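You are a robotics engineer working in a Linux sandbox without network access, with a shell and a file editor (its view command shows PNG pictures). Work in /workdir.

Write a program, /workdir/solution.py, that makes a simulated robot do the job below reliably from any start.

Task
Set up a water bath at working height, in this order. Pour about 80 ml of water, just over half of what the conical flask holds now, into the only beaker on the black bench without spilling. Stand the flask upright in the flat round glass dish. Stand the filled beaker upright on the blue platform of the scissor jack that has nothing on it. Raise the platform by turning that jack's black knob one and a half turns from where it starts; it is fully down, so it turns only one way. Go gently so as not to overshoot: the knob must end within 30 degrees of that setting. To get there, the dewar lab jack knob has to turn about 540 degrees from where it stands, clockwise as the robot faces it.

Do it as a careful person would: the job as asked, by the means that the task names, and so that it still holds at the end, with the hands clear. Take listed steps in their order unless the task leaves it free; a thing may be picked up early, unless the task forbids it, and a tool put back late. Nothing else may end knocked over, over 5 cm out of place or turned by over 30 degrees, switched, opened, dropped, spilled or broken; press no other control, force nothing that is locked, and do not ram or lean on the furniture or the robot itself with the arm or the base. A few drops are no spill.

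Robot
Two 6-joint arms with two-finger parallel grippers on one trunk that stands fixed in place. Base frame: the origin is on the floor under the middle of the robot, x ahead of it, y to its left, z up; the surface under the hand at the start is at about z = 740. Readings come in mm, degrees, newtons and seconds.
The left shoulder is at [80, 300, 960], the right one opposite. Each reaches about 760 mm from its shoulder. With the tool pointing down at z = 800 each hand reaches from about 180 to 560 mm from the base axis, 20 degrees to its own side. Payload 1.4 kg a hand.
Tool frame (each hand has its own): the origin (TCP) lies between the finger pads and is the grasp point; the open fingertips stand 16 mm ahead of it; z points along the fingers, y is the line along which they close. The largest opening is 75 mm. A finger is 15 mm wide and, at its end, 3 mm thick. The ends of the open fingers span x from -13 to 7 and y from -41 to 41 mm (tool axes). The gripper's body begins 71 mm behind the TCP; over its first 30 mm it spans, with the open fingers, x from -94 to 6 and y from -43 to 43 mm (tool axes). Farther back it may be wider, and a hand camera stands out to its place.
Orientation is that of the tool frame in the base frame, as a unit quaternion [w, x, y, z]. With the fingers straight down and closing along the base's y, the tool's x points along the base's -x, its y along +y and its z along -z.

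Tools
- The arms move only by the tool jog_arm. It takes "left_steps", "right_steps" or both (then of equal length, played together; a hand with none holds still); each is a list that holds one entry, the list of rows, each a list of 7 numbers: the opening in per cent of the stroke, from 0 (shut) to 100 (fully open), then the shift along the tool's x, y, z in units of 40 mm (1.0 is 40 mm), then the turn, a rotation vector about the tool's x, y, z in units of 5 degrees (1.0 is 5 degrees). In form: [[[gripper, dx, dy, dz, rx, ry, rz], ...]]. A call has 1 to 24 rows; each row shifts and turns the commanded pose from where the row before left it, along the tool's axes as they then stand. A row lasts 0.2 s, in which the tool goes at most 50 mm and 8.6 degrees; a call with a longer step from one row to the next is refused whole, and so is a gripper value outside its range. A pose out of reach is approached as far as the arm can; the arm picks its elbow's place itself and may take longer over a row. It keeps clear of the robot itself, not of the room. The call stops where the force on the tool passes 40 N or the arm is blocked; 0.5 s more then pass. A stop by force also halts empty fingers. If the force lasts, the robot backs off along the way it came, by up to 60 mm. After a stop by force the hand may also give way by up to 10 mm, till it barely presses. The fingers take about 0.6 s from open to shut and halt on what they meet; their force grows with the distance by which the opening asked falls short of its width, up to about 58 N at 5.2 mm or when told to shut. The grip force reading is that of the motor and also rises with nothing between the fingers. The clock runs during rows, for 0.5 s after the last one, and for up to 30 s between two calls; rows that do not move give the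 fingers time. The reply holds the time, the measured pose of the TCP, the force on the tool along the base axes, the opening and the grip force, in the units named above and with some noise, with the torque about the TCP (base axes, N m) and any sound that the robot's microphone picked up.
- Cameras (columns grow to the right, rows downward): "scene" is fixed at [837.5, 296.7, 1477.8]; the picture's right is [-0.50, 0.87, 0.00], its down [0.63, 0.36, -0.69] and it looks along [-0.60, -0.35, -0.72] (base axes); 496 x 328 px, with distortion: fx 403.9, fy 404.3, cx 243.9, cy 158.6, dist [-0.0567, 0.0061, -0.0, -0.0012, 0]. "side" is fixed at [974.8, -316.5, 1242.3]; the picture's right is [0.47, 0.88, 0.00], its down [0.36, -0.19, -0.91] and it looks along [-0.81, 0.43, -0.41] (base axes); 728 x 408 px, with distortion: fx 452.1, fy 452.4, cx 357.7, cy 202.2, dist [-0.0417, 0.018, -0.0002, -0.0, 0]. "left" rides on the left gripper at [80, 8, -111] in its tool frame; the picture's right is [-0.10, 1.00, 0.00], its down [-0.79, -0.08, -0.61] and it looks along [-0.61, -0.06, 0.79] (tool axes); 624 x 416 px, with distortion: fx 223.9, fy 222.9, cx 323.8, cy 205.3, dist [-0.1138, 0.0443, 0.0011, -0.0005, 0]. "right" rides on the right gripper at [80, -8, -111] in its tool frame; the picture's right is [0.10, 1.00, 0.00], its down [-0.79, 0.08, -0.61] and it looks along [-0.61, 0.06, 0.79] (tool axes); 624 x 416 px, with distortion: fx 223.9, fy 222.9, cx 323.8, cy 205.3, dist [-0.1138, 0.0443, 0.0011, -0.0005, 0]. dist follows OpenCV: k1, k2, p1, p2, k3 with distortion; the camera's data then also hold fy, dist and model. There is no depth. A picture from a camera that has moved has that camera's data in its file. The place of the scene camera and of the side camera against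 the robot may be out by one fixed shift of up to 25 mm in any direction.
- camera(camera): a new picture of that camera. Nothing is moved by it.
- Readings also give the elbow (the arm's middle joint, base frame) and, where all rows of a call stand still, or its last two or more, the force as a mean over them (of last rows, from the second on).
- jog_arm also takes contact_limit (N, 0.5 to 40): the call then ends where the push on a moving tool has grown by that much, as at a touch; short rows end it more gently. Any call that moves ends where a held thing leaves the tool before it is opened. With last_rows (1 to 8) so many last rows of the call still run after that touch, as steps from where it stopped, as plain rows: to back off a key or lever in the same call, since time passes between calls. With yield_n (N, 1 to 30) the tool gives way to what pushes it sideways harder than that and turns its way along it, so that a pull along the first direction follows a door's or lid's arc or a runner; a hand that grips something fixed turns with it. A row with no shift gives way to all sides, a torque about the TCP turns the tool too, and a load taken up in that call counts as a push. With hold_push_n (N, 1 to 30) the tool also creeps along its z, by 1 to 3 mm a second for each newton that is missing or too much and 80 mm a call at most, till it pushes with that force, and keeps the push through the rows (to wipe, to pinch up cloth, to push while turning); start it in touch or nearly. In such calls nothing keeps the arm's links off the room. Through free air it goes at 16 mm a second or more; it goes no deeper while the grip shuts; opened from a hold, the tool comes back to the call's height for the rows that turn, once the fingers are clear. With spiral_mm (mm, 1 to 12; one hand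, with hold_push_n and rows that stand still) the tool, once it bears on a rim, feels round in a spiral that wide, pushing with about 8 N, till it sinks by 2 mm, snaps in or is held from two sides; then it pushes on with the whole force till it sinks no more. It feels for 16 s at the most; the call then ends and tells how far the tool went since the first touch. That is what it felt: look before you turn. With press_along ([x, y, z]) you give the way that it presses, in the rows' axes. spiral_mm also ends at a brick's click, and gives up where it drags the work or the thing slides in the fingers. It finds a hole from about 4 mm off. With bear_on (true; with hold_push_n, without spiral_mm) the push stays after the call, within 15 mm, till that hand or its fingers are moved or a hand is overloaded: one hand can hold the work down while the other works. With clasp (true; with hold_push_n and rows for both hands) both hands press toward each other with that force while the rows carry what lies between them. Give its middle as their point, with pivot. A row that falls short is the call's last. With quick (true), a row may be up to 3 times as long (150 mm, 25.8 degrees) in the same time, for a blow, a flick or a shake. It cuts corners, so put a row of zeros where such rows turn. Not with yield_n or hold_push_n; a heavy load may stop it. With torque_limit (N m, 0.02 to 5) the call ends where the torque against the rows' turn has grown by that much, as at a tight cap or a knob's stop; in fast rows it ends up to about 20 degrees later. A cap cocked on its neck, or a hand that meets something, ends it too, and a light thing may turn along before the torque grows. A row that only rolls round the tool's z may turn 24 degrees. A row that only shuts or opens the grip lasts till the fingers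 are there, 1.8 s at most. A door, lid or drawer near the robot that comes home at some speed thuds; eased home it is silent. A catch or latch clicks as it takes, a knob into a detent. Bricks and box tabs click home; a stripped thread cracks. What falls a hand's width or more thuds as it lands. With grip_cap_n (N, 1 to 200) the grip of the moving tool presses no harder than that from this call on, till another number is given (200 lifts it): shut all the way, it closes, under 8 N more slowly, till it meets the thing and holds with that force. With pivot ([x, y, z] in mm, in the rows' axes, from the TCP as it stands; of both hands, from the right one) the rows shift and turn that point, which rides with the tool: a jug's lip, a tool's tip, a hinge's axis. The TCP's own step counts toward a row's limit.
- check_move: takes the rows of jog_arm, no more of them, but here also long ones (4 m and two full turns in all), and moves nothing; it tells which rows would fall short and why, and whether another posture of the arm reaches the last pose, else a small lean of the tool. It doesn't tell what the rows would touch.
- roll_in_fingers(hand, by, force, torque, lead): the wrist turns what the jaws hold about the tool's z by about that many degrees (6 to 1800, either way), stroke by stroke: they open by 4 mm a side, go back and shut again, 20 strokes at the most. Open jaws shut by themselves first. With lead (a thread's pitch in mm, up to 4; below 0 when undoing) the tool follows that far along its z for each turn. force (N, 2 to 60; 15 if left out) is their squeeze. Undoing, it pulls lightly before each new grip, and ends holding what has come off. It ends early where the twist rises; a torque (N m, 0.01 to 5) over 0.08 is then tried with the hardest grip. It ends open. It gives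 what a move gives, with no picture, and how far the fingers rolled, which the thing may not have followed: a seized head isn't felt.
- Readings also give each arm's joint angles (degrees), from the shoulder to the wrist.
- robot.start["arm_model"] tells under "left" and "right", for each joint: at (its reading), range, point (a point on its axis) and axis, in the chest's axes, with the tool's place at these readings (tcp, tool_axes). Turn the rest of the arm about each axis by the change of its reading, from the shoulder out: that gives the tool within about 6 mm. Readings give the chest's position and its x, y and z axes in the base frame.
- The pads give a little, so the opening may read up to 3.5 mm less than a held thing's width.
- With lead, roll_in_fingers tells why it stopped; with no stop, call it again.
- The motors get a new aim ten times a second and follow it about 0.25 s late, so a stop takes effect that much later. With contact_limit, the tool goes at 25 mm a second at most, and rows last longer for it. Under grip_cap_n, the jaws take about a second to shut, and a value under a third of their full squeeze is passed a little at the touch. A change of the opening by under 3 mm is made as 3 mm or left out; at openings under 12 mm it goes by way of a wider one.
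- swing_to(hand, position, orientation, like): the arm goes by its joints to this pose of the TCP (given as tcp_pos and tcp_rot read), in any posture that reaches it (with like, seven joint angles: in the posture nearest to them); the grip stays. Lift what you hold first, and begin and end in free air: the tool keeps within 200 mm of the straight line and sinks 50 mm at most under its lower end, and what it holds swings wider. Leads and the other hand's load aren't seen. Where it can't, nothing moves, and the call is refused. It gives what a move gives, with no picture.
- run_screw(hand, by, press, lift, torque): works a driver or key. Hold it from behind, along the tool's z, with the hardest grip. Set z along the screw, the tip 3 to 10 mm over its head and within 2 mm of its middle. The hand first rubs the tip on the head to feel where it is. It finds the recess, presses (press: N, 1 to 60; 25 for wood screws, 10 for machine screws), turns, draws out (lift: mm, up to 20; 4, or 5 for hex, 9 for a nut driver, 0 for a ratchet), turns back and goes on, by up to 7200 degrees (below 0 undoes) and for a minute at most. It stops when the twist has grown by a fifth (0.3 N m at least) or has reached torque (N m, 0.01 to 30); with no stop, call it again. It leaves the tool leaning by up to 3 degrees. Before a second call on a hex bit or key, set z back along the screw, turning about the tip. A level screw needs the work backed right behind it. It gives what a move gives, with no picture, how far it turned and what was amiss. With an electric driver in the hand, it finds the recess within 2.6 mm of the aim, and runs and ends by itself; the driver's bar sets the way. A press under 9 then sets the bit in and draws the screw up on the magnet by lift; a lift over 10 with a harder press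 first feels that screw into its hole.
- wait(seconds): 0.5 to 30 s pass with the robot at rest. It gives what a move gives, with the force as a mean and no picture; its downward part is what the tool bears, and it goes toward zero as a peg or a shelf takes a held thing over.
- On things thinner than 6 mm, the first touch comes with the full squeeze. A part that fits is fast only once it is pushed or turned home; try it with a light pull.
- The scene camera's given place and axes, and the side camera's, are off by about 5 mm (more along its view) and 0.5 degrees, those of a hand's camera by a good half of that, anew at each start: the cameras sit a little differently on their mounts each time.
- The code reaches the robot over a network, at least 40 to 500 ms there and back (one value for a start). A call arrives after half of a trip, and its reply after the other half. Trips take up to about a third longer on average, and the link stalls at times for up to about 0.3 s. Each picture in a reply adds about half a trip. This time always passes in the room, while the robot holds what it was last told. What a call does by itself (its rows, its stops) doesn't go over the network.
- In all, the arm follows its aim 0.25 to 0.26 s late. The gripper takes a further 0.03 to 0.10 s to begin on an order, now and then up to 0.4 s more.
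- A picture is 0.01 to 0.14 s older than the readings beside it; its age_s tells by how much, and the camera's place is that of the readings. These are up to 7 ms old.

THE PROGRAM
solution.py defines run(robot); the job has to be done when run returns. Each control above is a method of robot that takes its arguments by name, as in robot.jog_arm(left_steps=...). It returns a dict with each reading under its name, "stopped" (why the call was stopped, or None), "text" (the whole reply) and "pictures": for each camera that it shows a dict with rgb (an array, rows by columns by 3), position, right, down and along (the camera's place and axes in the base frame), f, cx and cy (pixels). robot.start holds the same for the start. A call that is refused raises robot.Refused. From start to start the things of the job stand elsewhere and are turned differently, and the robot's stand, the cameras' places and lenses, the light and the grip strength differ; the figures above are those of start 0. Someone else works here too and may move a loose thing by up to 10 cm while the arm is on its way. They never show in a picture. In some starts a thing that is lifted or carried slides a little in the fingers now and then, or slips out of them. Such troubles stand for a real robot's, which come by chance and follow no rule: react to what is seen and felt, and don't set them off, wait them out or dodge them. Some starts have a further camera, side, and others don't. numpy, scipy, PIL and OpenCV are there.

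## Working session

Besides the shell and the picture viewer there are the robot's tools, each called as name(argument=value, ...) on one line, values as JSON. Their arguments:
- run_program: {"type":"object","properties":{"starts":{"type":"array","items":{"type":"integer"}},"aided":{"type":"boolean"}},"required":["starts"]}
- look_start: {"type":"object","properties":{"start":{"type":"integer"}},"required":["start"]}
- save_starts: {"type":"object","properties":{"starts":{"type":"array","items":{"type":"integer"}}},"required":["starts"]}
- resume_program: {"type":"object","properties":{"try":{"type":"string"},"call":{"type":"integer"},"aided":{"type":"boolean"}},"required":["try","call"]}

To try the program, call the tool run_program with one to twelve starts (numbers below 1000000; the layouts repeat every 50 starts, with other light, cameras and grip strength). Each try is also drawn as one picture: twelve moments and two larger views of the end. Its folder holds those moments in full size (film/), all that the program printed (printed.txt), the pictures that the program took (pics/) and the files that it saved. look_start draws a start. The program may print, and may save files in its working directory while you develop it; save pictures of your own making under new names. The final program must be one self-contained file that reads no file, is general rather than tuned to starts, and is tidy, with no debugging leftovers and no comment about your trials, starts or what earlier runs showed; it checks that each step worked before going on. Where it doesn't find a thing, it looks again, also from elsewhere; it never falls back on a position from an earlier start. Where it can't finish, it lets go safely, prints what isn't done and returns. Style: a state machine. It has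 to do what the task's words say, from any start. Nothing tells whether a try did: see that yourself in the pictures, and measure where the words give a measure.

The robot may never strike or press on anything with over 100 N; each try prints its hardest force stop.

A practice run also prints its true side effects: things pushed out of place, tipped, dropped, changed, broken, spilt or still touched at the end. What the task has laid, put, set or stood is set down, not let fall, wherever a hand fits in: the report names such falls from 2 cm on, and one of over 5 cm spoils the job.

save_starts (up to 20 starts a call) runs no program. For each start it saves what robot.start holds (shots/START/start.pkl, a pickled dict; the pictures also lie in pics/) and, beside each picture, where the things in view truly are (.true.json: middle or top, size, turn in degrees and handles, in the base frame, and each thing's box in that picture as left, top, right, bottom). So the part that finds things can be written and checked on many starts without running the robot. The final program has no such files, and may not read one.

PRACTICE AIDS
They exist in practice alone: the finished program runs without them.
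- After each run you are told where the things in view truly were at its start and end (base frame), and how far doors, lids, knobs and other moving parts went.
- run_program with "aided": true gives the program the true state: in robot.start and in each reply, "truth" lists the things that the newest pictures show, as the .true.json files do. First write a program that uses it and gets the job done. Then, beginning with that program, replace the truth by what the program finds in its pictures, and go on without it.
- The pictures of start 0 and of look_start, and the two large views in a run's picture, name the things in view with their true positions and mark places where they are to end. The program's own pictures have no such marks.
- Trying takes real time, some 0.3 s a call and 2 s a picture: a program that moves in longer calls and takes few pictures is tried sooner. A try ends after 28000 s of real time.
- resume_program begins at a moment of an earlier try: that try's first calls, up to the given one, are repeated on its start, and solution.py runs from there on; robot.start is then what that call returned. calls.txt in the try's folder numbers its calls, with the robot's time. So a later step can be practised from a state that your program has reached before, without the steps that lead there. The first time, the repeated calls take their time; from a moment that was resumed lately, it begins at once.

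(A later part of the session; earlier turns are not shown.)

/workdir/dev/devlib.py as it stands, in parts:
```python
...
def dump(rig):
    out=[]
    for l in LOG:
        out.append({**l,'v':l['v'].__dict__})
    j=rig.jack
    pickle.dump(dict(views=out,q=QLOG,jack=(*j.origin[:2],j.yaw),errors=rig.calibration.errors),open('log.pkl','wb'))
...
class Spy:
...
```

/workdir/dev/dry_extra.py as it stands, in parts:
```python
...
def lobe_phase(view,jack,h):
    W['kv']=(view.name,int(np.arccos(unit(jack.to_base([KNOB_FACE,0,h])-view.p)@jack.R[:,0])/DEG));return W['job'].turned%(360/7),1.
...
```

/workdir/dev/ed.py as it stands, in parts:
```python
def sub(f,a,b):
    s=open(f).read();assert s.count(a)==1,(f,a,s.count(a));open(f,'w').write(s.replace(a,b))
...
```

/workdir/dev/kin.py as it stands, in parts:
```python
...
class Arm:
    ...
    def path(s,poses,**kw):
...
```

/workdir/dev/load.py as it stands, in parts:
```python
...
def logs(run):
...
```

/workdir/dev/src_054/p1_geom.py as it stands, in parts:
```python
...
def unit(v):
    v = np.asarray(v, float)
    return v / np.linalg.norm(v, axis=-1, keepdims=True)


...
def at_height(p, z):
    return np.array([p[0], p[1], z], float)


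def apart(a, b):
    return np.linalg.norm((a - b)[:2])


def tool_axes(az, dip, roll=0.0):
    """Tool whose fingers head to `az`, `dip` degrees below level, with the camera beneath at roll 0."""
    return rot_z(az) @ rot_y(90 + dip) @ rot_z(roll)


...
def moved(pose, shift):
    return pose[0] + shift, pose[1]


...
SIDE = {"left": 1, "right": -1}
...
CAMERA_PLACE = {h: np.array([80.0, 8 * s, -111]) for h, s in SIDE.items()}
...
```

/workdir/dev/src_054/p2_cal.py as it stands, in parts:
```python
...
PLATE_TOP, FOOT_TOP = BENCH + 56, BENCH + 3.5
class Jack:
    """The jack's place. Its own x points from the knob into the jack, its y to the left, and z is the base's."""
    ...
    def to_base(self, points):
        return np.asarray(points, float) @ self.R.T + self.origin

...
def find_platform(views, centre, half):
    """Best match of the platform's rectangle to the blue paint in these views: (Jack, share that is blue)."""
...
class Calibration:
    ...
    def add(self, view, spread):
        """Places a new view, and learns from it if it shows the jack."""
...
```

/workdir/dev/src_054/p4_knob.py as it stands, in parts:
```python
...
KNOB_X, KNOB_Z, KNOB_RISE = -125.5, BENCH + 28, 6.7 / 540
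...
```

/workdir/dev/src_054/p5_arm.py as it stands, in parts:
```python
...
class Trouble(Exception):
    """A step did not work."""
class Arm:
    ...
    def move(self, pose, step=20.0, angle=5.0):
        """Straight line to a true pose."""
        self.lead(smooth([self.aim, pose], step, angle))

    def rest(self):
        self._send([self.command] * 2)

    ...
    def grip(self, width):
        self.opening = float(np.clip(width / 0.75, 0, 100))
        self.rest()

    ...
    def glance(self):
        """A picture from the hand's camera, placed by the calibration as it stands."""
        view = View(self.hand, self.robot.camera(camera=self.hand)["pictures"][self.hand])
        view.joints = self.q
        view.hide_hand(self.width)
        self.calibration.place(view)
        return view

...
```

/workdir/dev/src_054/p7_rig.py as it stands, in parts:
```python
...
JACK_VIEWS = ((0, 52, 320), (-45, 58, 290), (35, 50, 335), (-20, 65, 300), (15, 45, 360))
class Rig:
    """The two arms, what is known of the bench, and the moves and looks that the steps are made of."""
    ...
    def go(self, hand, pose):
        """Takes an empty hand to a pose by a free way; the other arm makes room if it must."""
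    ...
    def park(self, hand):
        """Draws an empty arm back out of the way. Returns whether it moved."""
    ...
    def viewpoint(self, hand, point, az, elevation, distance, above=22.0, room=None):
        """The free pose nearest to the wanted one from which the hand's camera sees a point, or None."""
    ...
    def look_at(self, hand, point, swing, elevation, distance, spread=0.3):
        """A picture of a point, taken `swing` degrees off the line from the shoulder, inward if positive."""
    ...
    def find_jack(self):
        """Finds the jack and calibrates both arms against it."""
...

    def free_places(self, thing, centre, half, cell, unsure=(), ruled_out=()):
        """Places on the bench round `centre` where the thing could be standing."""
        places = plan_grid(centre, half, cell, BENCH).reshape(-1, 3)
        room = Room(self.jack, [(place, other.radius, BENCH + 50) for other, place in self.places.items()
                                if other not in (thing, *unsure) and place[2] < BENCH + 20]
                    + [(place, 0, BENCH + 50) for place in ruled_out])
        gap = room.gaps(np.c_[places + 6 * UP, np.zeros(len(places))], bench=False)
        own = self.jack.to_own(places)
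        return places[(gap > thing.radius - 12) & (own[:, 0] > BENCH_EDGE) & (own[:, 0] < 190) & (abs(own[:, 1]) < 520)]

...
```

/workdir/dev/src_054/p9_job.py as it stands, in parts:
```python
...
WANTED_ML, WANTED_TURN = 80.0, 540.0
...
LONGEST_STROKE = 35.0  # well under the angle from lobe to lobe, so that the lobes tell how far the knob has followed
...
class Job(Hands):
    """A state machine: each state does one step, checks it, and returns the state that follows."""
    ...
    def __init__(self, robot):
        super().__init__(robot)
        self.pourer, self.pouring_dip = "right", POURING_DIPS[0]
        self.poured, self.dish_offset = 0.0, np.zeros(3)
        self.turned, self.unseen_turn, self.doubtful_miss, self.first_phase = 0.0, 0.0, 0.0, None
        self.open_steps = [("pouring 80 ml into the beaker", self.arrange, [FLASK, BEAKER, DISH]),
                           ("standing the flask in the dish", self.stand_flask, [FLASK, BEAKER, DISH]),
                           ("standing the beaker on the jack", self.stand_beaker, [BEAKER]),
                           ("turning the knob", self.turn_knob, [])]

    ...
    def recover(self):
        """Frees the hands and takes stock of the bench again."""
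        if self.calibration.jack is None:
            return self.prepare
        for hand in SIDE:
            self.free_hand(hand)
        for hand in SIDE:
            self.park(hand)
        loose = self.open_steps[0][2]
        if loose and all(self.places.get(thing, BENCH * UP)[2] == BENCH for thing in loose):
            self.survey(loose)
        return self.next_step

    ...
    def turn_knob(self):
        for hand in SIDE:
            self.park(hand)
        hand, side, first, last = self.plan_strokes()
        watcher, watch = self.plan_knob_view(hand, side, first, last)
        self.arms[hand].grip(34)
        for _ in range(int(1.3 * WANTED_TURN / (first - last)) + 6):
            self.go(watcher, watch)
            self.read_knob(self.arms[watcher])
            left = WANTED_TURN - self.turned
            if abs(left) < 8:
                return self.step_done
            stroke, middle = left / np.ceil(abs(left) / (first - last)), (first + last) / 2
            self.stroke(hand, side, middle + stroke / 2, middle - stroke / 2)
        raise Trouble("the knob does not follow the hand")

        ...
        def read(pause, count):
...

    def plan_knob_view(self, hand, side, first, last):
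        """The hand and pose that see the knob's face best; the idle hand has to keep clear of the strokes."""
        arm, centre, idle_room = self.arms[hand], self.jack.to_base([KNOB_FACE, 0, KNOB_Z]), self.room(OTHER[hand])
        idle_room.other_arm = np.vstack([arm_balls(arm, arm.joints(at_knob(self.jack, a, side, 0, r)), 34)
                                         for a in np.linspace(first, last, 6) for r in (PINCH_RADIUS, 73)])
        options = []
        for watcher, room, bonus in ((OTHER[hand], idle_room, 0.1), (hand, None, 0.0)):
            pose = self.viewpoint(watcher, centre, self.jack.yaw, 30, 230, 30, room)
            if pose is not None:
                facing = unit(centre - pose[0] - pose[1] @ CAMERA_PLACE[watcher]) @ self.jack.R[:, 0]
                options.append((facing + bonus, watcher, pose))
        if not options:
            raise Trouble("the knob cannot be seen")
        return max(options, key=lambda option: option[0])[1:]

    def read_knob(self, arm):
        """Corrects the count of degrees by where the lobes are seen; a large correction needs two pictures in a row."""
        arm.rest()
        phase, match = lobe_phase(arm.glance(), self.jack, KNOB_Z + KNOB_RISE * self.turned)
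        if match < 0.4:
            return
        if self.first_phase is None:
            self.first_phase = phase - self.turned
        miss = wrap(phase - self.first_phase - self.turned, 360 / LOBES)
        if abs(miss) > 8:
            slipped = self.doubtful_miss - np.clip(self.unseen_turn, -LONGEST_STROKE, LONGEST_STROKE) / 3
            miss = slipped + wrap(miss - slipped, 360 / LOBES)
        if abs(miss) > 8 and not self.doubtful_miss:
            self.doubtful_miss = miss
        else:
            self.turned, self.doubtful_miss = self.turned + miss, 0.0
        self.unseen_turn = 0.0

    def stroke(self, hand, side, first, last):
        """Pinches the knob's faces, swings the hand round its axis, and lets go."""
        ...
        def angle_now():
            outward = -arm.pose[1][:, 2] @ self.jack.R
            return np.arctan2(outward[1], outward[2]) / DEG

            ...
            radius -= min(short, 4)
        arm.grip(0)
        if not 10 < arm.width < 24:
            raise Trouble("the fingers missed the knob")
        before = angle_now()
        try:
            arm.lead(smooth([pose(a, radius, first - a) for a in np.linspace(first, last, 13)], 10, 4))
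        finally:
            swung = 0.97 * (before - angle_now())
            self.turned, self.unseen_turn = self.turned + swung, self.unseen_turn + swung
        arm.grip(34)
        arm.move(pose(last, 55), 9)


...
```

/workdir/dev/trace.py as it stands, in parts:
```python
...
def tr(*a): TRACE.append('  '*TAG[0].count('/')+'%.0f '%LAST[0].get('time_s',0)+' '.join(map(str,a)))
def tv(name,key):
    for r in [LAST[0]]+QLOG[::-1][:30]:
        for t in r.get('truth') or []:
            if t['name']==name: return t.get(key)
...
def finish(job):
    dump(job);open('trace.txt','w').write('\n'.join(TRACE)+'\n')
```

```bash
cd /workdir && cat src/p1_geom.py; grep -ho "dewar lab jack top top \[[^]]*\]" -r runs/*/*.txt 2>/dev/null | wc -l; ls runs/054_start168
```

```text
"""Sets up a water bath: pours 80 ml into the beaker, stands the flask in the dish and the beaker on the jack,
and raises the jack by one and a half turns of its knob.

Both arms are first calibrated against the edges of the jack's platform, and all else is found with the hand cameras.
Lengths are in mm and angles in degrees; a pose is a pair of a position and a matrix of axes, in the base frame.
"""

import copy
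import itertools

import cv2
import numpy as np
from scipy import ndimage
from scipy.optimize import least_squares
from scipy.spatial.transform import Rotation

DEG = np.pi / 180
UP = np.array([0.0, 0.0, 1.0])
BENCH = 740.0


# ---------------------------------------------------------------- geometry

def unit(v):
    v = np.asarray(v, float)
    return v / np.linalg.norm(v, axis=-1, keepdims=True)


def turn(vector):
    """Rotation matrix of a rotation vector in degrees."""
    return cv2.Rodrigues(np.asarray(vector, float) * DEG)[0]


def turn_of(matrix):
    """Rotation vector, in degrees, of a rotation matrix."""
    return Rotation.from_matrix(matrix).as_rotvec() / DEG


def rot_x(a):
    c, s = np.cos(a * DEG), np.sin(a * DEG)
    return np.array([[1, 0, 0], [0, c, -s], [0, s, c]])


def rot_y(a):
    c, s = np.cos(a * DEG), np.sin(a * DEG)
    return np.array([[c, 0, s], [0, 1, 0], [-s, 0, c]])


def rot_z(a):
    c, s = np.cos(a * DEG), np.sin(a * DEG)
    return np.array([[c, -s, 0], [s, c, 0], [0, 0, 1]])


def heading(a):
    return np.array([np.cos(a * DEG), np.sin(a * DEG), 0.0])


def azimuth(v):
    return np.arctan2(v[1], v[0]) / DEG


def wrap(a, period=360.0):
    return (a + period / 2) % period - period / 2


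def at_height(p, z):
    return np.array([p[0], p[1], z], float)


def apart(a, b):
    return np.linalg.norm((a - b)[:2])


def tool_axes(az, dip, roll=0.0):
    """Tool whose fingers head to `az`, `dip` degrees below level, with the camera beneath at roll 0."""
    return rot_z(az) @ rot_y(90 + dip) @ rot_z(roll)


def compose(a, b):
    return a[0] + a[1] @ b[0], a[1] @ b[1]


def invert(a):
    return -a[1].T @ a[0], a[1].T


def moved(pose, shift):
    return pose[0] + shift, pose[1]


def balls_at(balls, pose):
    return np.c_[balls[:, :3] @ pose[1].T + pose[0], balls[:, 3]]


def between(a, b, step, angle):
    """Poses from a (left out) to b on a straight line, at most `step` mm and `angle` degrees apart."""
    w = turn_of(a[1].T @ b[1])
    n = int(max(1, np.ceil(np.linalg.norm(b[0] - a[0]) / step), np.ceil(np.linalg.norm(w) / angle)))
    return [(a[0] + (b[0] - a[0]) * k / n, a[1] @ turn(w * k / n)) for k in range(1, n + 1)]


def smooth(stations, step, angle):
    """Poses along a chain of straight lines, evenly paced but easing in and out."""
    lengths = [max(np.linalg.norm(b[0] - a[0]) / step, np.linalg.norm(turn_of(a[1].T @ b[1])) / angle, 1e-6)
               for a, b in zip(stations, stations[1:])]
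    gone = np.r_[0, np.cumsum(lengths)]
    n = int(np.ceil(gone[-1])) + 3
    pace = np.cumsum(np.minimum(np.minimum(np.arange(1, n + 1), np.arange(n, 0, -1)), 4))
    poses = []
    for t in np.interp(pace / pace[-1] * gone[-1], gone, np.arange(len(gone))):
        i = min(int(t), len(lengths) - 1)
        (p, R), (p1, R1) = stations[i:i + 2]
        poses.append((p + (p1 - p) * (t - i), R @ turn(turn_of(R.T @ R1) * (t - i))))
    return poses


# ---------------------------------------------------------------- the arms' kinematics

SIDE = {"left": 1, "right": -1}
JOINT_LOW = np.array([-148.0, -88, 2, -88, 2, -118])
JOINT_HIGH = np.array([173.0, 118, 175, 88, 178, 118])
UPPER_ARM, FOREARM, WRIST_LINK = 264.0, np.array([-60.0, 0, 245]), 74.0
STRETCHED_ELBOW = np.arctan2(-FOREARM[0], FOREARM[2]) / DEG
WRIST_TO_TCP = np.array([44.0, 0, 166.3])
CAMERA_PLACE = {h: np.array([80.0, 8 * s, -111]) for h, s in SIDE.items()}
CAMERA_AXES = {h: unit([[-0.098 * s, 0.995, 0], [-0.787, -0.077 * s, -0.612], [-0.609, -0.06 * s, 0.791]]).T
               for h, s in SIDE.items()}


def arm_root(hand):
    return np.array([60.0, 300 * SIDE[hand], 960])


def chain(hand, q):
    """Shoulder, elbow, the two wrist points and the TCP, and the tool's axes."""
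    m = -SIDE[hand]
    R = rot_z(m * q[0])
    points = [arm_root(hand) + 20 * R[:, 0]]
    for angle, link in zip(q[1:4], (UPPER_ARM * UP, FOREARM, WRIST_LINK * UP)):
        R = R @ rot_y(angle)
        points.append(points[-1] + R @ link)
    R = R @ rot_x(m * (q[4] - 90)) @ rot_z(m * q[5])
    return np.array(points + [points[-1] + R @ WRIST_TO_TCP]), R


def forward(hand, q):
    points, R = chain(hand, q)
    return points[-1], R


def inverse(hand, pose):
    """Joint angles (elbow up) for a pose, whatever their limits; the stretched arm just beyond its reach, then None."""
    p, R = pose
    m = -SIDE[hand]
    w = p - R @ WRIST_TO_TCP - arm_root(hand)
    base = azimuth(w)
    M = rot_z(-base) @ R
    yaw, pitch = -np.arcsin(np.clip(M[1, 2], -1, 1)), np.arctan2(M[0, 2], M[2, 2])
    roll = azimuth(((rot_y(pitch / DEG) @ rot_x(yaw / DEG)).T @ M)[:, 0])
    r = np.hypot(w[0], w[1]) - 20 - WRIST_LINK * np.sin(pitch)
    z = w[2] - WRIST_LINK * np.cos(pitch)
    fore = np.linalg.norm(FOREARM)
    cosine = (r * r + z * z - UPPER_ARM ** 2 - fore ** 2) / (2 * UPPER_ARM * fore)
    if not -1 < cosine < 1.12:
        return None
    bend = np.arccos(min(cosine, 0.99))
    shoulder = np.arctan2(r, z) - np.arctan2(fore * np.sin(bend), UPPER_ARM + fore * cosine)
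    elbow = bend + STRETCHED_ELBOW * DEG
    return np.array([m * base, shoulder / DEG, elbow / DEG, wrap((pitch - shoulder - elbow) / DEG),
                     90 + m * yaw / DEG, m * roll])


def joint_margin(q):
    """Degrees left to the nearest joint limit, or mm to the end of the arm's reach."""
    if q is None:
        return -90.0
    return min((q - JOINT_LOW).min(), (JOINT_HIGH - q).min(), ((q[2] - STRETCHED_ELBOW) / 7.1) ** 2 - 1.3)
0
calls.txt
film
film.png
log.pkl
pics
printed.txt
solution.py
trace.txt
```

```bash
cd /workdir && python3 - <<'E'
import glob,re,numpy as np,pickle,collections
M=[]
for f in sorted(glob.glob('/workdir/runs/0[3-5]*/trace.txt')):
    m=[float(l.split()[-1]) for l in open(f) if ' lobes ' in l]
    if m: M.append((min(m),f.split('/')[-2],len(m)))
print(sum(m[2] for m in M),sorted(M)[:8])
# what did the other worker move?
C=collections.Counter()
for f in sorted(glob.glob('/workdir/runs/0[3-5]*/log.pkl')):
    run=f.split('/')[-2]
    try: Q=pickle.load(open(f,'rb'))['q']
    except Exception: continue
    first={};touched=set();moved={}
    for r in Q:
        for t in r['truth'] or []:
            n=t['name'];c=t.get('centre') or t.get('top')
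            if c is None or n not in('conical flask','lab beaker','petri dish','dewar lab jack top'): continue
            c=np.array(c,float);first.setdefault(n,c)
            if n in touched: continue
            if np.linalg.norm((c-r['pose'][0])[:2])<30 and r['width']<74 and n!='dewar lab jack top' and (n!='petri dish' or 'seat' in r['tag']): touched.add(n);continue
            if np.linalg.norm((c-first[n])[:2])>25 and n not in moved: moved[n]=r['tag']
    C['runs']+=1
    for n,tag in moved.items(): C[n,tag.split('/')[0]]+=1
print(C)
E
```

```text
1330 [(0.49, '046_start165', 20), (0.49, '054_start165', 19), (0.55, '032_start115', 12), (0.56, '033_start127', 18), (0.58, '054_start169', 30), (0.6, '043_start140', 18), (0.61, '040_start133', 18), (0.62, '032_start127', 18)]
Counter({'runs': 103, ('lab beaker', 'pour'): 4, ('lab beaker', 'arrange'): 3, ('lab beaker', 'prepare'): 1, ('dewar lab jack top', 'stand_beaker'): 1})
```

```bash
cd /workdir && python3 - <<'E'
exec(open('dev/ed.py').read())
f='src/p9_job.py'
sub(f,"""        watcher, watch = self.plan_knob_view(hand, side, first, last)
""","""        views = self.plan_knob_views(hand, side, first, last)
""")
sub(f,"""            self.go(watcher, watch)
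            self.read_knob(self.arms[watcher])
            left = WANTED_TURN - self.turned
            if abs(left) < 8:
                return self.step_done
            stroke, middle = left / np.ceil(abs(left) / (first - last)), (first + last) / 2
            self.stroke(hand, side, middle + stroke / 2, middle - stroke / 2)
""","""            self.read_knob(views)
            left = WANTED_TURN - self.turned
            if abs(left) > 8:
                stroke, middle = left / np.ceil(abs(left) / (first - last)), (first + last) / 2
                self.stroke(hand, side, middle + stroke / 2, middle - stroke / 2)
            elif not self.doubtful_miss:
                return self.step_done
""")
sub(f,'''    def plan_knob_view(self, hand, side, first, last):
        """The hand and pose that see the knob's face best; the idle hand has to keep clear of the strokes."""''','''    def plan_knob_views(self, hand, side, first, last):
        """Hands and poses that see the knob's face, the best first; the idle hand has to keep clear of the strokes."""''')
sub(f,"""            pose = self.viewpoint(watcher, centre, self.jack.yaw, 30, 230, 30, room)
            if pose is not None:
                facing = unit(centre - pose[0] - pose[1] @ CAMERA_PLACE[watcher]) @ self.jack.R[:, 0]
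                options.append((facing + bonus, watcher, pose))
        if not options:
            raise Trouble("the knob cannot be seen")
        return max(options, key=lambda option: option[0])[1:]
""","""            poses = [self.viewpoint(watcher, centre, self.jack.yaw, elevation, 230, 30, room) for elevation in (30, 42)]
            options += [(unit(centre - pose[0] - pose[1] @ CAMERA_PLACE[watcher]) @ self.jack.R[:, 0] + bonus, watcher, pose)
                        for pose in filter(None, poses)]
        return [option[1:] for option in sorted(options, key=lambda option: -option[0])]

    def see_lobes(self, views):
        \"\"\"The lobes' angle, from the first of these views that shows them.\"\"\"
        for hand, pose in views:
            self.go(hand, pose)
            self.arms[hand].rest()
            phase, match = lobe_phase(self.arms[hand].glance(), self.jack, KNOB_Z + KNOB_RISE * self.turned)
            if match > 0.4:
                return phase
        raise Trouble("the knob is not seen")
""")
sub(f,"""    def read_knob(self, arm):""","""    def read_knob(self, views):""")
sub(f,"""        arm.rest()
        phase, match = lobe_phase(arm.glance(), self.jack, KNOB_Z + KNOB_RISE * self.turned)
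        if match < 0.4:
            return
        if self.first_phase is None:
            self.first_phase = phase - self.turned
""","""        phase = self.see_lobes(views)
        if self.first_phase is None:
            self.first_phase = phase
""")
sub(f,"""            slipped = self.doubtful_miss - np.clip(self.unseen_turn, -LONGEST_STROKE, LONGEST_STROKE) / 3
""","""            slipped = self.doubtful_miss - self.last_swing / 3
""")
sub(f,"""        self.unseen_turn = 0.0

    def stroke""","""        self.last_swing = 0.0

    def stroke""")
sub(f,"""            swung = 0.97 * (before - angle_now())
            self.turned, self.unseen_turn = self.turned + swung, self.unseen_turn + swung
""","""            self.last_swing = 0.97 * (before - angle_now())
            self.turned += self.last_swing
""")
sub(f,"self.turned, self.unseen_turn, self.doubtful_miss","self.turned, self.last_swing, self.doubtful_miss")
sub(f,"""        loose = self.open_steps[0][2]
""","""        if abs(self.turned) < LONGEST_STROKE and self.jack_has_moved(self.pourer):
            self.find_jack()
        loose = self.open_steps[0][2]
""")
f='src/p7_rig.py'
sub(f,"""    def free_places(self, thing""","""    def jack_has_moved(self, hand):
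        view = self.look_at(hand, at_height(self.jack.origin, PLATE_TOP), *JACK_VIEWS[0])
        jack, share = find_platform([view], self.jack.origin, 240) if view else (None, 0)
        return share > 0.6 and apart(jack.origin, self.jack.origin) > 8

    def free_places(self, thing""")
E
cat >> dev/dry_extra.py <<'E'
Rig.jack_has_moved=lambda s,h:False
E
./build.sh && OMP_NUM_THREADS=1 timeout 560 python3 dev/dry.py 'range(50)' 0 1 2>&1 | tail -8 | cut -c1-600
cat > dev/jm.py <<'E'
exec(open('/workdir/dev/load.py').read())
E_=[]
for run in [os.path.basename(d) for d in sorted(glob.glob('/workdir/runs/05[4]_*')+glob.glob('/workdir/runs/046_*'))]:
    D=logs(run)
    L=[l for l in D['views'] if 'find_jack' in l['tag']][-3:]+[l for l in D['views'] if 'check_beaker' in l['tag']][:1]
    o=[]
    for l in L:
        l['v'].layers={};J=Jack(*l['jack']);j,s=find_platform([l['v']],J.origin,240);o.append((round(apart(j.origin,J.origin),1),round(s,2)))
    print(run,[(float(a),b) for a,b in o])
E
OMP_NUM_THREADS=1 python3 dev/jm.py
```

```text
ok 50 of 50 moved ['0', '3', '8', '13', '15', '19', '20', '23', '26', '27', '28', '31', '32', '33', '35', '46', '49'] knob views [27, 27, 27, 27, 27, 27, 27, 27, 27, 27, 27, 27, 27, 27, 27, 27, 27, 27, 27, 27, 27, 27, 27, 27, 27, 27, 27, 27, 27, 27, 27, 27, 27, 27, 27, 27, 27, 27, 27, 27, 27, 27, 27, 27, 27, 27, 27, 27, 28, 37] cpu max 10 t max 952
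046_start156 [(0.0, 0.99), (0.0, 1.0), (0.0, 0.99), (0.0, 0.75)]
046_start157 [(0.0, 1.0), (4.0, 1.0), (0.0, 1.0), (0.0, 0.74)]
046_start158 [(0.0, 0.99), (4.0, 1.0), (0.0, 0.99), (0.0, 0.74)]
046_start159 [(4.0, 0.98), (4.0, 0.99), (4.0, 0.98), (0.0, 0.72)]
046_start160 [(0.0, 0.99), (4.0, 1.0), (0.0, 0.99), (0.0, 0.75)]
046_start161 [(0.0, 0.99), (0.0, 0.99), (0.0, 0.99), (0.0, 0.71)]
046_start162 [(0.0, 0.99), (0.0, 1.0), (0.0, 0.99), (0.0, 0.76)]
046_start163 [(0.0, 0.99), (4.0, 1.0), (0.0, 0.99), (0.0, 0.75)]
046_start164 [(0.0, 0.99), (4.0, 1.0), (4.0, 0.98)]
046_start165 [(0.0, 0.99), (0.0, 1.0), (8.9, 0.97), (0.0, 0.76)]
046_start166 [(0.0, 0.98), (0.0, 0.99), (4.0, 0.99), (4.0, 0.73)]
046_start167 [(0.0, 0.99), (4.0, 1.0), (0.0, 0.99), (0.0, 0.74)]
054_start164 [(0.0, 0.99), (4.0, 0.99), (0.0, 0.99), (0.0, 0.75)]
054_start165 [(0.0, 0.99), (0.0, 1.0), (8.9, 0.97), (0.0, 0.74)]
054_start168 [(4.0, 0.99), (0.0, 1.0), (0.0, 0.99), (0.0, 0.74)]
054_start169 [(0.0, 1.0), (0.0, 1.0), (0.0, 1.0), (0.0, 0.77)]
054_start170 [(0.0, 0.99), (0.0, 1.0), (0.0, 0.99), (0.0, 0.75)]
054_start171 [(0.0, 0.99), (4.0, 1.0), (4.0, 0.98), (4.0, 0.71)]
054_start172 [(4.0, 0.99), (0.0, 1.0), (0.0, 0.99), (0.0, 0.75)]
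054_start173 [(4.0, 1.0), (4.0, 1.0), (4.0, 0.99), (0.0, 0.77)]
```

```bash
cd /workdir && sed -i 's/apart(jack.origin, self.jack.origin) > 8/apart(jack.origin, self.jack.origin) > 10/' src/p7_rig.py && cat > dev/e13.py <<'E'

_sd=Job.step_done
def step_done(s):
    if len(s.open_steps)==2:
        for h in SIDE: s.park(h)
        a=s.arms['left'];a.grip(0)
        def P(y,z): return s.jack.to_base([-30,y,z]),tool_axes(s.jack.yaw-30,65)
        s.go('left',P(150,850));a.move(P(135,796),8);a.move(P(60,796),3);a.move(P(135,796),8);a.move(P(150,850),8);a.grip(75)
        print('pushed',tv('dewar lab jack top','top'))
    return _sd(s)
Job.step_done=step_done
_lp2=lobe_phase;NL=[0]
def lobe_phase(*a):
    r=_lp2(*a);NL[0]+=1;tr('viewer',a[0].name)
    return (r[0],0.) if NL[0] in(10,15,16,21,22,23) else r
def run(robot):
    job=JOB[0]=Job(Spy(robot))
    try: job.run()
    finally: finish(job)
E
./build.sh e13 && echo ok
```

```text
ok
```

run_program(starts=[174,177], aided=true)

```text
start 174: the program ran to its end; ended at 3878 s after 2889 calls; force stops 0; side effects: none; picture: runs/055_start174/film.png
truly, at the start (base frame, mm): conical flask middle [488.0, -126.0, 812.0], turned -35.0 degrees; lab beaker middle [319.0, 132.0, 787.0], turned 168.0 degrees; petri dish middle [358.0, -254.0, 747.0], turned -104.0 degrees; dewar lab jack top top [480.0, 50.0, 796.0], turned -90.0 degrees; dewar lab jack knob middle [383.0, 50.0, 768.0], turned to -0.0 degrees (shut 0.0, open 5040.0); lid middle [540.0, 410.0, 829.0], turned -90.0 degrees; soapy water tray middle [528.0, -350.0, 761.0], turned -90.0 degrees; silica sand jar middle [540.0, 410.0, 786.0], turned -90.0 degrees; lid middle [540.0, 490.0, 829.0], turned -90.0 degrees; front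 organiser lid middle [647.0, 327.0, 896.0], turned to -0.0 degrees (shut 0.0, open 100.0); silica gel jar middle [540.0, 490.0, 786.0], turned -90.0 degrees; wiping cloth middle [357.0, 528.0, 741.0], its own corners [[234.0, 654.0, 741.0], [230.0, 415.0, 741.0], [471.0, 408.0, 741.0], [476.0, 647.0, 741.0]], 100% lying open; dewar lab jack thrust collar middle [390.0, 50.0, 768.0], slid to -0.0 (shut -2.0, open 70.0); dewar lab jack upper inner arm middle [448.0, 50.0, 779.0], turned to -0.0 degrees (shut -2.0, open 62.0); dewar lab jack platform middle [480.0, 50.0, 793.0], slid to -0.0 (shut 0.0, open 126.0); dewar lab jack lower inner arm middle [436.0, 50.0, 764.0], turned to -0.0 degrees (shut -2.0, open 62.0)
truly, at the end (base frame, mm): conical flask middle [361.0, -255.0, 824.0], turned -49.0 degrees; lab beaker middle [484.0, 44.0, 857.0], turned -150.0 degrees; petri dish middle [361.0, -255.0, 747.0], turned -105.0 degrees; dewar lab jack top top [480.0, 46.0, 809.0], turned -90.0 degrees; dewar lab jack knob middle [384.0, 46.0, 775.0], turned to 539.1 degrees (shut 0.0, open 5040.0); lid middle [540.0, 410.0, 829.0], turned -90.0 degrees; front organiser lid middle [647.0, 327.0, 896.0], turned to -0.0 degrees (shut 0.0, open 100.0); lid middle [540.0, 490.0, 829.0], turned -90.0 degrees; silica sand jar middle [540.0, 410.0, 786.0], turned -90.0 degrees; second organiser lid middle [704.0, 327.0, 896.0], turned to -0.0 degrees (shut 0.0, open 100.0); slit foam collar middle [715.0, -336.0, 907.0]; soapy water tray middle [528.0, -350.0, 761.0], turned -90.0 degrees; silica gel jar middle [540.0, 490.0, 786.0], turned -90.0 degrees; foam pad middle [712.0, -334.0, 882.0]; ultrasonic cleaner lid middle [712.0, -346.0, 867.0], turned to -0.0 degrees (shut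 0.0, open 100.0); wiping cloth middle [357.0, 528.0, 741.0], its own corners [[234.0, 654.0, 741.0], [230.0, 415.0, 741.0], [471.0, 408.0, 741.0], [476.0, 647.0, 741.0]], 100% lying open
truly, parts that move: dewar lab jack knob turns from 0 (shut) to 5040 (open) degrees: -0 at the start, -0 to 539.1 on the way, 539.1 at the end; front organiser lid turns from 0 (shut) to 100 (open) degrees: -0 at the start, -0 to -0 on the way, -0 at the end; dewar lab jack thrust collar slides from -2 (shut) to 70 (open) mm: -0 at the start, -0 to 5.5 on the way, 5.5 at the end; dewar lab jack upper inner arm turns from -2 (shut) to 62 (open) degrees: -0 at the start, -0 to 4.8 on the way, 4.8 at the end; dewar lab jack platform slides from 0 (shut) to 126 (open) mm: -0 at the start, -0 to 13.5 on the way, 13.5 at the end; dewar lab jack lower inner arm turns from -2 (shut) to 62 (open) degrees: -0 at the start, -0 to 2.4 on the way, 2.4 at the end; second organiser lid turns from 0 (shut) to 100 (open) degrees: -0 at the start, -0 to -0 on the way, -0 at the end; dewar lab jack upper outer arm turns from -2 (shut) to 62 (open) degrees: -0 at the start, -0 to 4.8 on the way, 4.8 at the end
Trouble: the water does not run
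Trouble: the water does not run
Trouble: the water does not run
Trouble: the water does not run
Trouble: the water does not run
pushed [480.0, 47.0, 796.0]

start 177: the program ran to its end; ended at 788 s after 561 calls; force stops 0; side effects: none; picture: runs/055_start177/film.png
truly, at the start (base frame, mm): conical flask middle [442.0, -248.0, 812.0], turned -51.0 degrees; lab beaker middle [621.0, 216.0, 787.0], turned -76.0 degrees; petri dish middle [225.0, -190.0, 747.0], turned 148.0 degrees; dewar lab jack top top [587.0, -92.0, 796.0], turned -135.0 degrees; dewar lab jack knob middle [518.0, -23.0, 768.0], turned to -0.0 degrees (shut 0.0, open 5040.0); soapy water tray middle [338.0, -409.0, 761.0], turned -135.0 degrees; ultrasonic cleaner start key middle [538.0, -457.0, 815.0], slid to -0.0 (shut 0.0, open 2.0); foam pad middle [480.0, -528.0, 882.0]; slit foam collar middle [480.0, -532.0, 907.0]; ultrasonic cleaner lid middle [471.0, -536.0, 867.0], turned to -0.0 degrees (shut 0.0, open 100.0); ultrasonic cleaner middle [479.0, -541.0, 802.0], turned -136.0 degrees; spare lead plug middle [584.0, -453.0, 748.0], turned -135.0 degrees; dewar lab jack platform middle [587.0, -92.0, 793.0], slid to -0.0 (shut 0.0, open 126.0); dewar lab jack upper outer arm middle [609.0, -114.0, 779.0], turned to -0.0 degrees (shut -2.0, open 62.0); dewar lab jack upper inner arm middle [565.0, -70.0, 779.0], turned to -0.0 degrees (shut -2.0, open 62.0); dewar lab jack lower outer arm middle [618.0, -123.0, 764.0], turned to -0.0 degrees (shut -2.0, open 62.0)
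truly, at the end (base frame, mm): conical flask middle [220.0, -193.0, 824.0], turned -62.0 degrees; lab beaker middle [588.0, -95.0, 843.0], turned -104.0 degrees; petri dish middle [221.0, -194.0, 747.0], turned 145.0 degrees; dewar lab jack top top [587.0, -92.0, 796.0], turned -135.0 degrees; dewar lab jack knob middle [518.0, -23.0, 768.0], turned to -0.0 degrees (shut 0.0, open 5040.0); slit foam collar middle [480.0, -532.0, 907.0]; foam pad middle [480.0, -528.0, 882.0]; ultrasonic cleaner lid middle [471.0, -536.0, 867.0], turned to -0.0 degrees (shut 0.0, open 100.0); ultrasonic cleaner start key middle [538.0, -457.0, 815.0], slid to -0.0 (shut 0.0, open 2.0); soapy water tray middle [338.0, -409.0, 761.0], turned -135.0 degrees; ultrasonic cleaner middle [479.0, -541.0, 802.0], turned -136.0 degrees; spare lead plug middle [584.0, -453.0, 748.0], turned -135.0 degrees; lower rod holder bolt middle [627.0, -699.0, 1075.0], turned to 0.0 degrees (shut 0.0, open 360.0); lower rod holder middle [601.0, -725.0, 1078.0], slid to 0.0 (shut 0.0, open 170.0); method sheet middle [664.0, -375.0, 740.0], its own corners [[639.0, -219.0, 740.0], [509.0, -346.0, 740.0], [688.0, -530.0, 740.0], [818.0, -404.0, 740.0]], 100% lying open; dewar lab jack platform middle [587.0, -92.0, 793.0], slid to -0.0 (shut 0.0, open 126.0)
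truly, parts that move: dewar lab jack knob turns from 0 (shut) to 5040 (open) degrees: -0 at the start, -0 to -0 on the way, -0 at the end; ultrasonic cleaner start key slides from 0 (shut) to 2 (open) mm: -0 at the start, -0 to -0 on the way, -0 at the end; ultrasonic cleaner lid turns from 0 (shut) to 100 (open) degrees: -0 at the start, -0 to -0 on the way, -0 at the end; dewar lab jack platform slides from 0 (shut) to 126 (open) mm: -0 at the start, -0 to -0 on the way, -0 at the end; dewar lab jack upper outer arm turns from -2 (shut) to 62 (open) degrees: -0 at the start, -0 to -0 on the way, -0 at the end; dewar lab jack upper inner arm turns from -2 (shut) to 62 (open) degrees: -0 at the start, -0 to -0 on the way, -0 at the end; dewar lab jack lower outer arm turns from -2 (shut) to 62 (open) degrees: -0 at the start, -0 to -0 on the way, -0 at the end; dewar lab jack lower inner arm turns from -2 (shut) to 62 (open) degrees: -0 at the start, -0 to -0 on the way, -0 at the end
Trouble: the flask has slid in the fingers
Trouble: a pose is out of the left arm's reach
Trouble: a pose is out of the left arm's reach
Trouble: a pose is out of the left arm's reach
Trouble: a pose is out of the left arm's reach
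Trouble: a pose is out of the left arm's reach
Trouble: a pose is out of the left arm's reach
Trouble: a pose is out of the left arm's reach
Trouble: a pose is out of the left arm's reach
Trouble: a pose is out of the left arm's reach
Not done: standing the beaker on the jack
Not done: turning the knob
```

```bash
cd /workdir; grep " ML " runs/055_start174/trace.txt | awk '{print $1,$3,$5,$7,$9}' | head -42 | tr '\n' ';'; echo; grep -v " ML \|FIT\|spot\|lobes\|viewer" runs/055_start174/trace.txt | cut -c1-150 | head -40; cat dev/gv.py; cat dev/gcache.py; cat dev/gt3.py
```

```text
115 0.0 2.75 71.8 68;118 0.0 2.75 73.2 69;122 0.0 2.75 75.1 71;126 0.0 2.75 77.1 73;130 0.0 2.75 79.1 75;133 0.0 2.75 80.6 77;137 0.0 2.75 82.3 78;141 0.0 2.75 84.5 81;144 0.0 2.75 86.1 82;148 25.3 2.75 87.8 84;152 27.9 2.75 89.1 85;155 24.4 2.75 90.5 87;159 48.8 2.75 92.1 88;164 64.4 2.75 93.2 89;164 62.7 2.75 93.2 89;169 39.2 2.75 93.4 89;169 69.7 2.75 93.4 89;174 83.6 2.75 95.0 91;174 67.1 2.75 95.0 91;179 46.2 2.75 95.0 91;179 47.0 2.75 95.0 91;184 51.4 2.75 96.3 92;184 83.6 2.75 96.3 92;189 63.6 2.75 97.2 93;189 56.6 2.75 97.2 93;194 57.5 2.75 97.7 94;194 67.1 2.75 97.7 94;199 62.7 2.75 98.5 94;199 103.6 2.75 98.5 94;207 61.8 2.75 92.1 88;207 60.1 2.75 92.1 88;207 61.0 2.75 92.1 88;215 105.4 2.75 99.6 96;215 85.4 2.75 99.6 96;223 62.7 2.75 92.9 89;223 62.7 2.75 92.9 89;223 62.7 2.75 92.9 89;231 111.5 2.75 100.2 96;231 112.3 2.75 100.2 96;239 64.4 2.75 93.4 89;239 64.4 2.75 93.4 89;239 65.3 2.75 93.4 89;
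  57 survey [] -> None {'flask': [496.4, -131.0, 740.0], 'beaker': [327.5, 128.2, 740.0], 'dish': [366.7, -257.0, 740.0]}
57 prepare [] -> next_step 
  64 locate ['beaker', 'left'] -> [328.48 129.49 740.  ] 
64 arrange [] -> pour 
    87 check_grip ['right'] ->  [(35.9, np.float64(15.6))]
  87 take ['right', 'flask', 15] -> None [(35.9, np.float64(15.6))]
  104 check_grip ['right'] ->  [(35.7, np.float64(15.6))]
  247 fill [] -> False 
256 pour [] -> pour 
  260 check_grip ['right'] ->  [(35.5, np.float64(15.6))]
  540 fill !! Trouble('the water does not run')
549 pour !! Trouble('the water does not run')
  550 free_hand ['left'] -> None 
        576 touch_down ['right'] -> 741.0814177537179 
      576 lower ['right'] -> True 
      581 let_go ['right'] -> None [('conical', [508.0, -125.0, 812.0], 0), ('lab bea', [319.0, 132.0, 787.0], 0), ('petri d', [358.0, -254.0, 747.0],
    581 stand ['right'] -> None 
  581 free_hand ['right'] -> None 
  618 survey [] -> None {'beaker': [328.2, 129.1, 740.0], 'dish': [366.3, -257.6, 740.0], 'flask': [515.1, -130.9, 740.0]}
618 recover [] -> next_step 
  625 locate ['beaker', 'left'] -> [327.49 129.6  740.  ] 
625 arrange [] -> pour 
    648 check_grip ['right'] ->  [(35.9, np.float64(15.8))]
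  648 take ['right', 'flask', 15] -> None [(35.9, np.float64(15.8))]
  668 check_grip ['right'] ->  [(35.9, np.float64(15.8))]
  1079 fill !! Trouble('the water does not run')
1088 pour !! Trouble('the water does not run')
  1090 free_hand ['left'] -> None 
        1113 touch_down ['right'] -> 742.7865537141961 
      1113 lower ['right'] -> True 
      1118 let_go ['right'] -> None [('conical', [521.0, -121.0, 812.0], 0), ('lab bea', [319.0, 132.0, 787.0], 0), ('petri d', [358.0, -254.0, 747.0]
    1118 stand ['right'] -> None 
  1118 free_hand ['right'] -> None 
  1155 survey [] -> None {'beaker': [327.6, 129.1, 740.0], 'dish': [366.2, -257.6, 740.0], 'flask': [528.9, -126.6, 740.0]}
1155 recover [] -> next_step 
  1163 locate ['beaker', 'left'] -> [326.9  129.64 740.  ] 
1163 arrange [] -> pour 
    1187 check_grip ['right'] ->  [(35.7, np.float64(15.1))]
  1187 take ['right', 'flask', 15] -> None [(35.7, np.float64(15.1))]
  1206 check_grip ['right'] ->  [(35.7, np.float64(15.1))]
exec(open('/workdir/dev/load.py').read())
D=logs(sys.argv[1]);V=[l for l in D['views'] if l['tag'].endswith('fill')]
idx=eval(sys.argv[2]);P=tru_at(D,V[0])['beaker'];ims=[]
for i in idx:
    v=V[i]['v'];u=v.project(P+40*UP).astype(int);im=cv2.copyMakeBorder(bgr(v),100,100,100,100,0)
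    ims.append(cv2.resize(im[u[1]+100-75:u[1]+100+65,u[0]+100-60:u[0]+100+60],None,fx=3,fy=3,interpolation=cv2.INTER_CUBIC))
top=np.hstack(ims);full=bgr(V[idx[-1]]['v'])
cv2.imwrite('/tmp/g.png',np.vstack([top,cv2.copyMakeBorder(full,0,0,0,top.shape[1]-full.shape[1],0)]))
exec(open('/workdir/dev/load.py').read())
C=pickle.load(open('/workdir/dev/gauge.pkl','rb')) if os.path.exists('/workdir/dev/gauge.pkl') else {}
for d in sorted(sum([glob.glob('/workdir/runs/%s_start*'%r) for r in sys.argv[1:]],[])):
    n=os.path.basename(d)
    if n in C or not os.path.exists(d+'/log.pkl'): continue
    D=pickle.load(open(d+'/log.pkl','rb'));D['jack']=Jack(*D['jack']);D['start']=int(n.split('start')[1])
    V=[];
    for l in D['views']:
        if l['tag'].endswith('fill') and l['thing'] is None: V.append(l)
        elif V and 'fill' not in l['tag']: break
    if len(V)<5: continue
    for l in V:
        v=View.__new__(View);v.__dict__.update(l['v']);l['v']=v;v.rgb=cv2.imdecode(v.rgb,1);v.free=np.unpackbits(v.free).reshape(v.rgb.shape[:2])>0
    P=tru_at(D,V[0])['beaker'];P[2]=BENCH
    place,m=BEAKER.search([l['v'] for l in V[:2]],plan_grid(P,12,2,BENCH).reshape(-1,3))
    g=LevelGauge([l['v'] for l in V[:2]],place,0)
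    Q=[r for r in D['q'] if r['grasp'] is not None and 'fill' in r['tag']]
    rec=[]
    for l in V:
        q=[r for r in Q if r['t']<=l['t']][-1];t=[t['tilt'] for t in l['truth'] or [] if t['name']=='conical flask']
        rec.append(dict(wall=g.wall(l['v']).astype(np.float32),t=l['t'],true=t[0] if t else np.nan,tilt=np.arccos(compose(q['pose'],q['grasp'])[1][2,2])/DEG,cmd=np.arccos(compose(q['aim'],q['grasp'])[1][2,2])/DEG,ml=g.millilitres(l['v'])))
        l['v'].layers={}
    C[n]=dict(rec=rec,floor=g.floor,own=D['jack'].to_own(place),az=azimuth(place-V[0]['v'].p)-D['jack'].yaw);print(n,len(rec),round(m,2),round(rec[-1]['ml']),C[n]['own'].round(),round(C[n]['az']),flush=True)
    del D,V
pickle.dump(C,open('/workdir/dev/gauge.pkl','wb'))
__name__='x'
exec(open('/workdir/dev/gt.py').read())
def absd2(pc=40,thr=.13,low=.0,sig=(2,1),epc=50,sub=True,cut=.4):
    def g(w,b,f):
        e=np.percentile((w/b)[H>42],epc)
        ch=abs(ndimage.gaussian_filter(w/e-b,sig))
        l=np.percentile(ch,pc,axis=1)
        if sub: l=l-np.median(l[H>42])
        above=H>f+1.5;ref=np.percentile(b,30)
        plateau=l[above&(H<42)].max(initial=0)
        if plateau<thr*ref: return 0.
        wet=np.minimum(l/max(plateau,low*ref),2*cut)-cut
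        return K*(H[above][np.cumsum(wet[above]).argmax()]-f)
    return g
M=dict(old=old,flip=flip(),mask=masked(),abs40=absd2(),a_low=absd2(low=.25),a_thr=absd2(thr=.17),a_e40=absd2(epc=40),a_s0=absd2(sig=(2,0.01)),a_s2=absd2(sig=(2,2)),a35=absd2(35),a35l=absd2(35,low=.22),a30l=absd2(30,low=.2),ans=absd2(sub=False,thr=.15),ans30=absd2(30,sub=False,thr=.15),ans35=absd2(35,sub=False,thr=.15,epc=40))
res={m:[] for m in M};fin={m:[] for m in M};names=[]
for n,c in C.items():
    if n=='035_start119': continue
    r=c['rec'];b=(r[0]['wall']+r[1]['wall'])/2
    if n=='041_start140': r=r[:24]
    true=np.fmax.accumulate([x['true'] for x in r])[2:]
    out={m:np.array([g(x['wall'],b,c['floor']) for x in r[2:]]) for m,g in M.items()}
    model=np.maximum(0,78+9.5*(true-89.5));names+=[(n,i+2) for i in range(len(true))]
    for m in M:
        res[m]+=list(out[m]-model)
        if true[-1]>=88: fin[m].append(np.median(out[m][-3:])-np.median(out['flip'][-3:]))
for m in M:
    x=np.array(res[m]);print('%6s'%m,'n',len(x),'>20:',(x>20).sum(),'>35:',(x>35).sum(),'<-20:',(x<-20).sum(),'<-30',(x<-30).sum(),'rms %.1f'%x.std(),'final vs flip %.1f %.1f'%(np.mean(fin[m]),np.abs(fin[m]).max()),[names[i] for i in np.where(x>25)[0]])
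```

```bash
cd /workdir && ls -la runs/055_start174/log.pkl && cat > /tmp/ex.py <<'E'
import pickle
D=pickle.load(open('/workdir/runs/055_start174/log.pkl','rb'))
D['views']=[l for l in D['views'] if l['t']<330 or l['t']>3000 and 'fill' not in l['tag']]
D['q']=[r for r in D['q'] if r['t']<330]
pickle.dump(D,open('/workdir/runs/055_start174/log.pkl','wb'))
E
python3 /tmp/ex.py; ls -la runs/055_start174/log.pkl; OMP_NUM_THREADS=1 python3 dev/gv.py 055_start174 '[0,12,16,21,32]'; df -h /workdir | tail -1
```

```text
-rw-r--r-- 1 agent agent 524088929 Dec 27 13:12 runs/055_start174/log.pkl
-rw-r--r-- 1 agent agent 60164243 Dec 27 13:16 runs/055_start174/log.pkl
/dev/vda        252G   13G   69G  16% /
```

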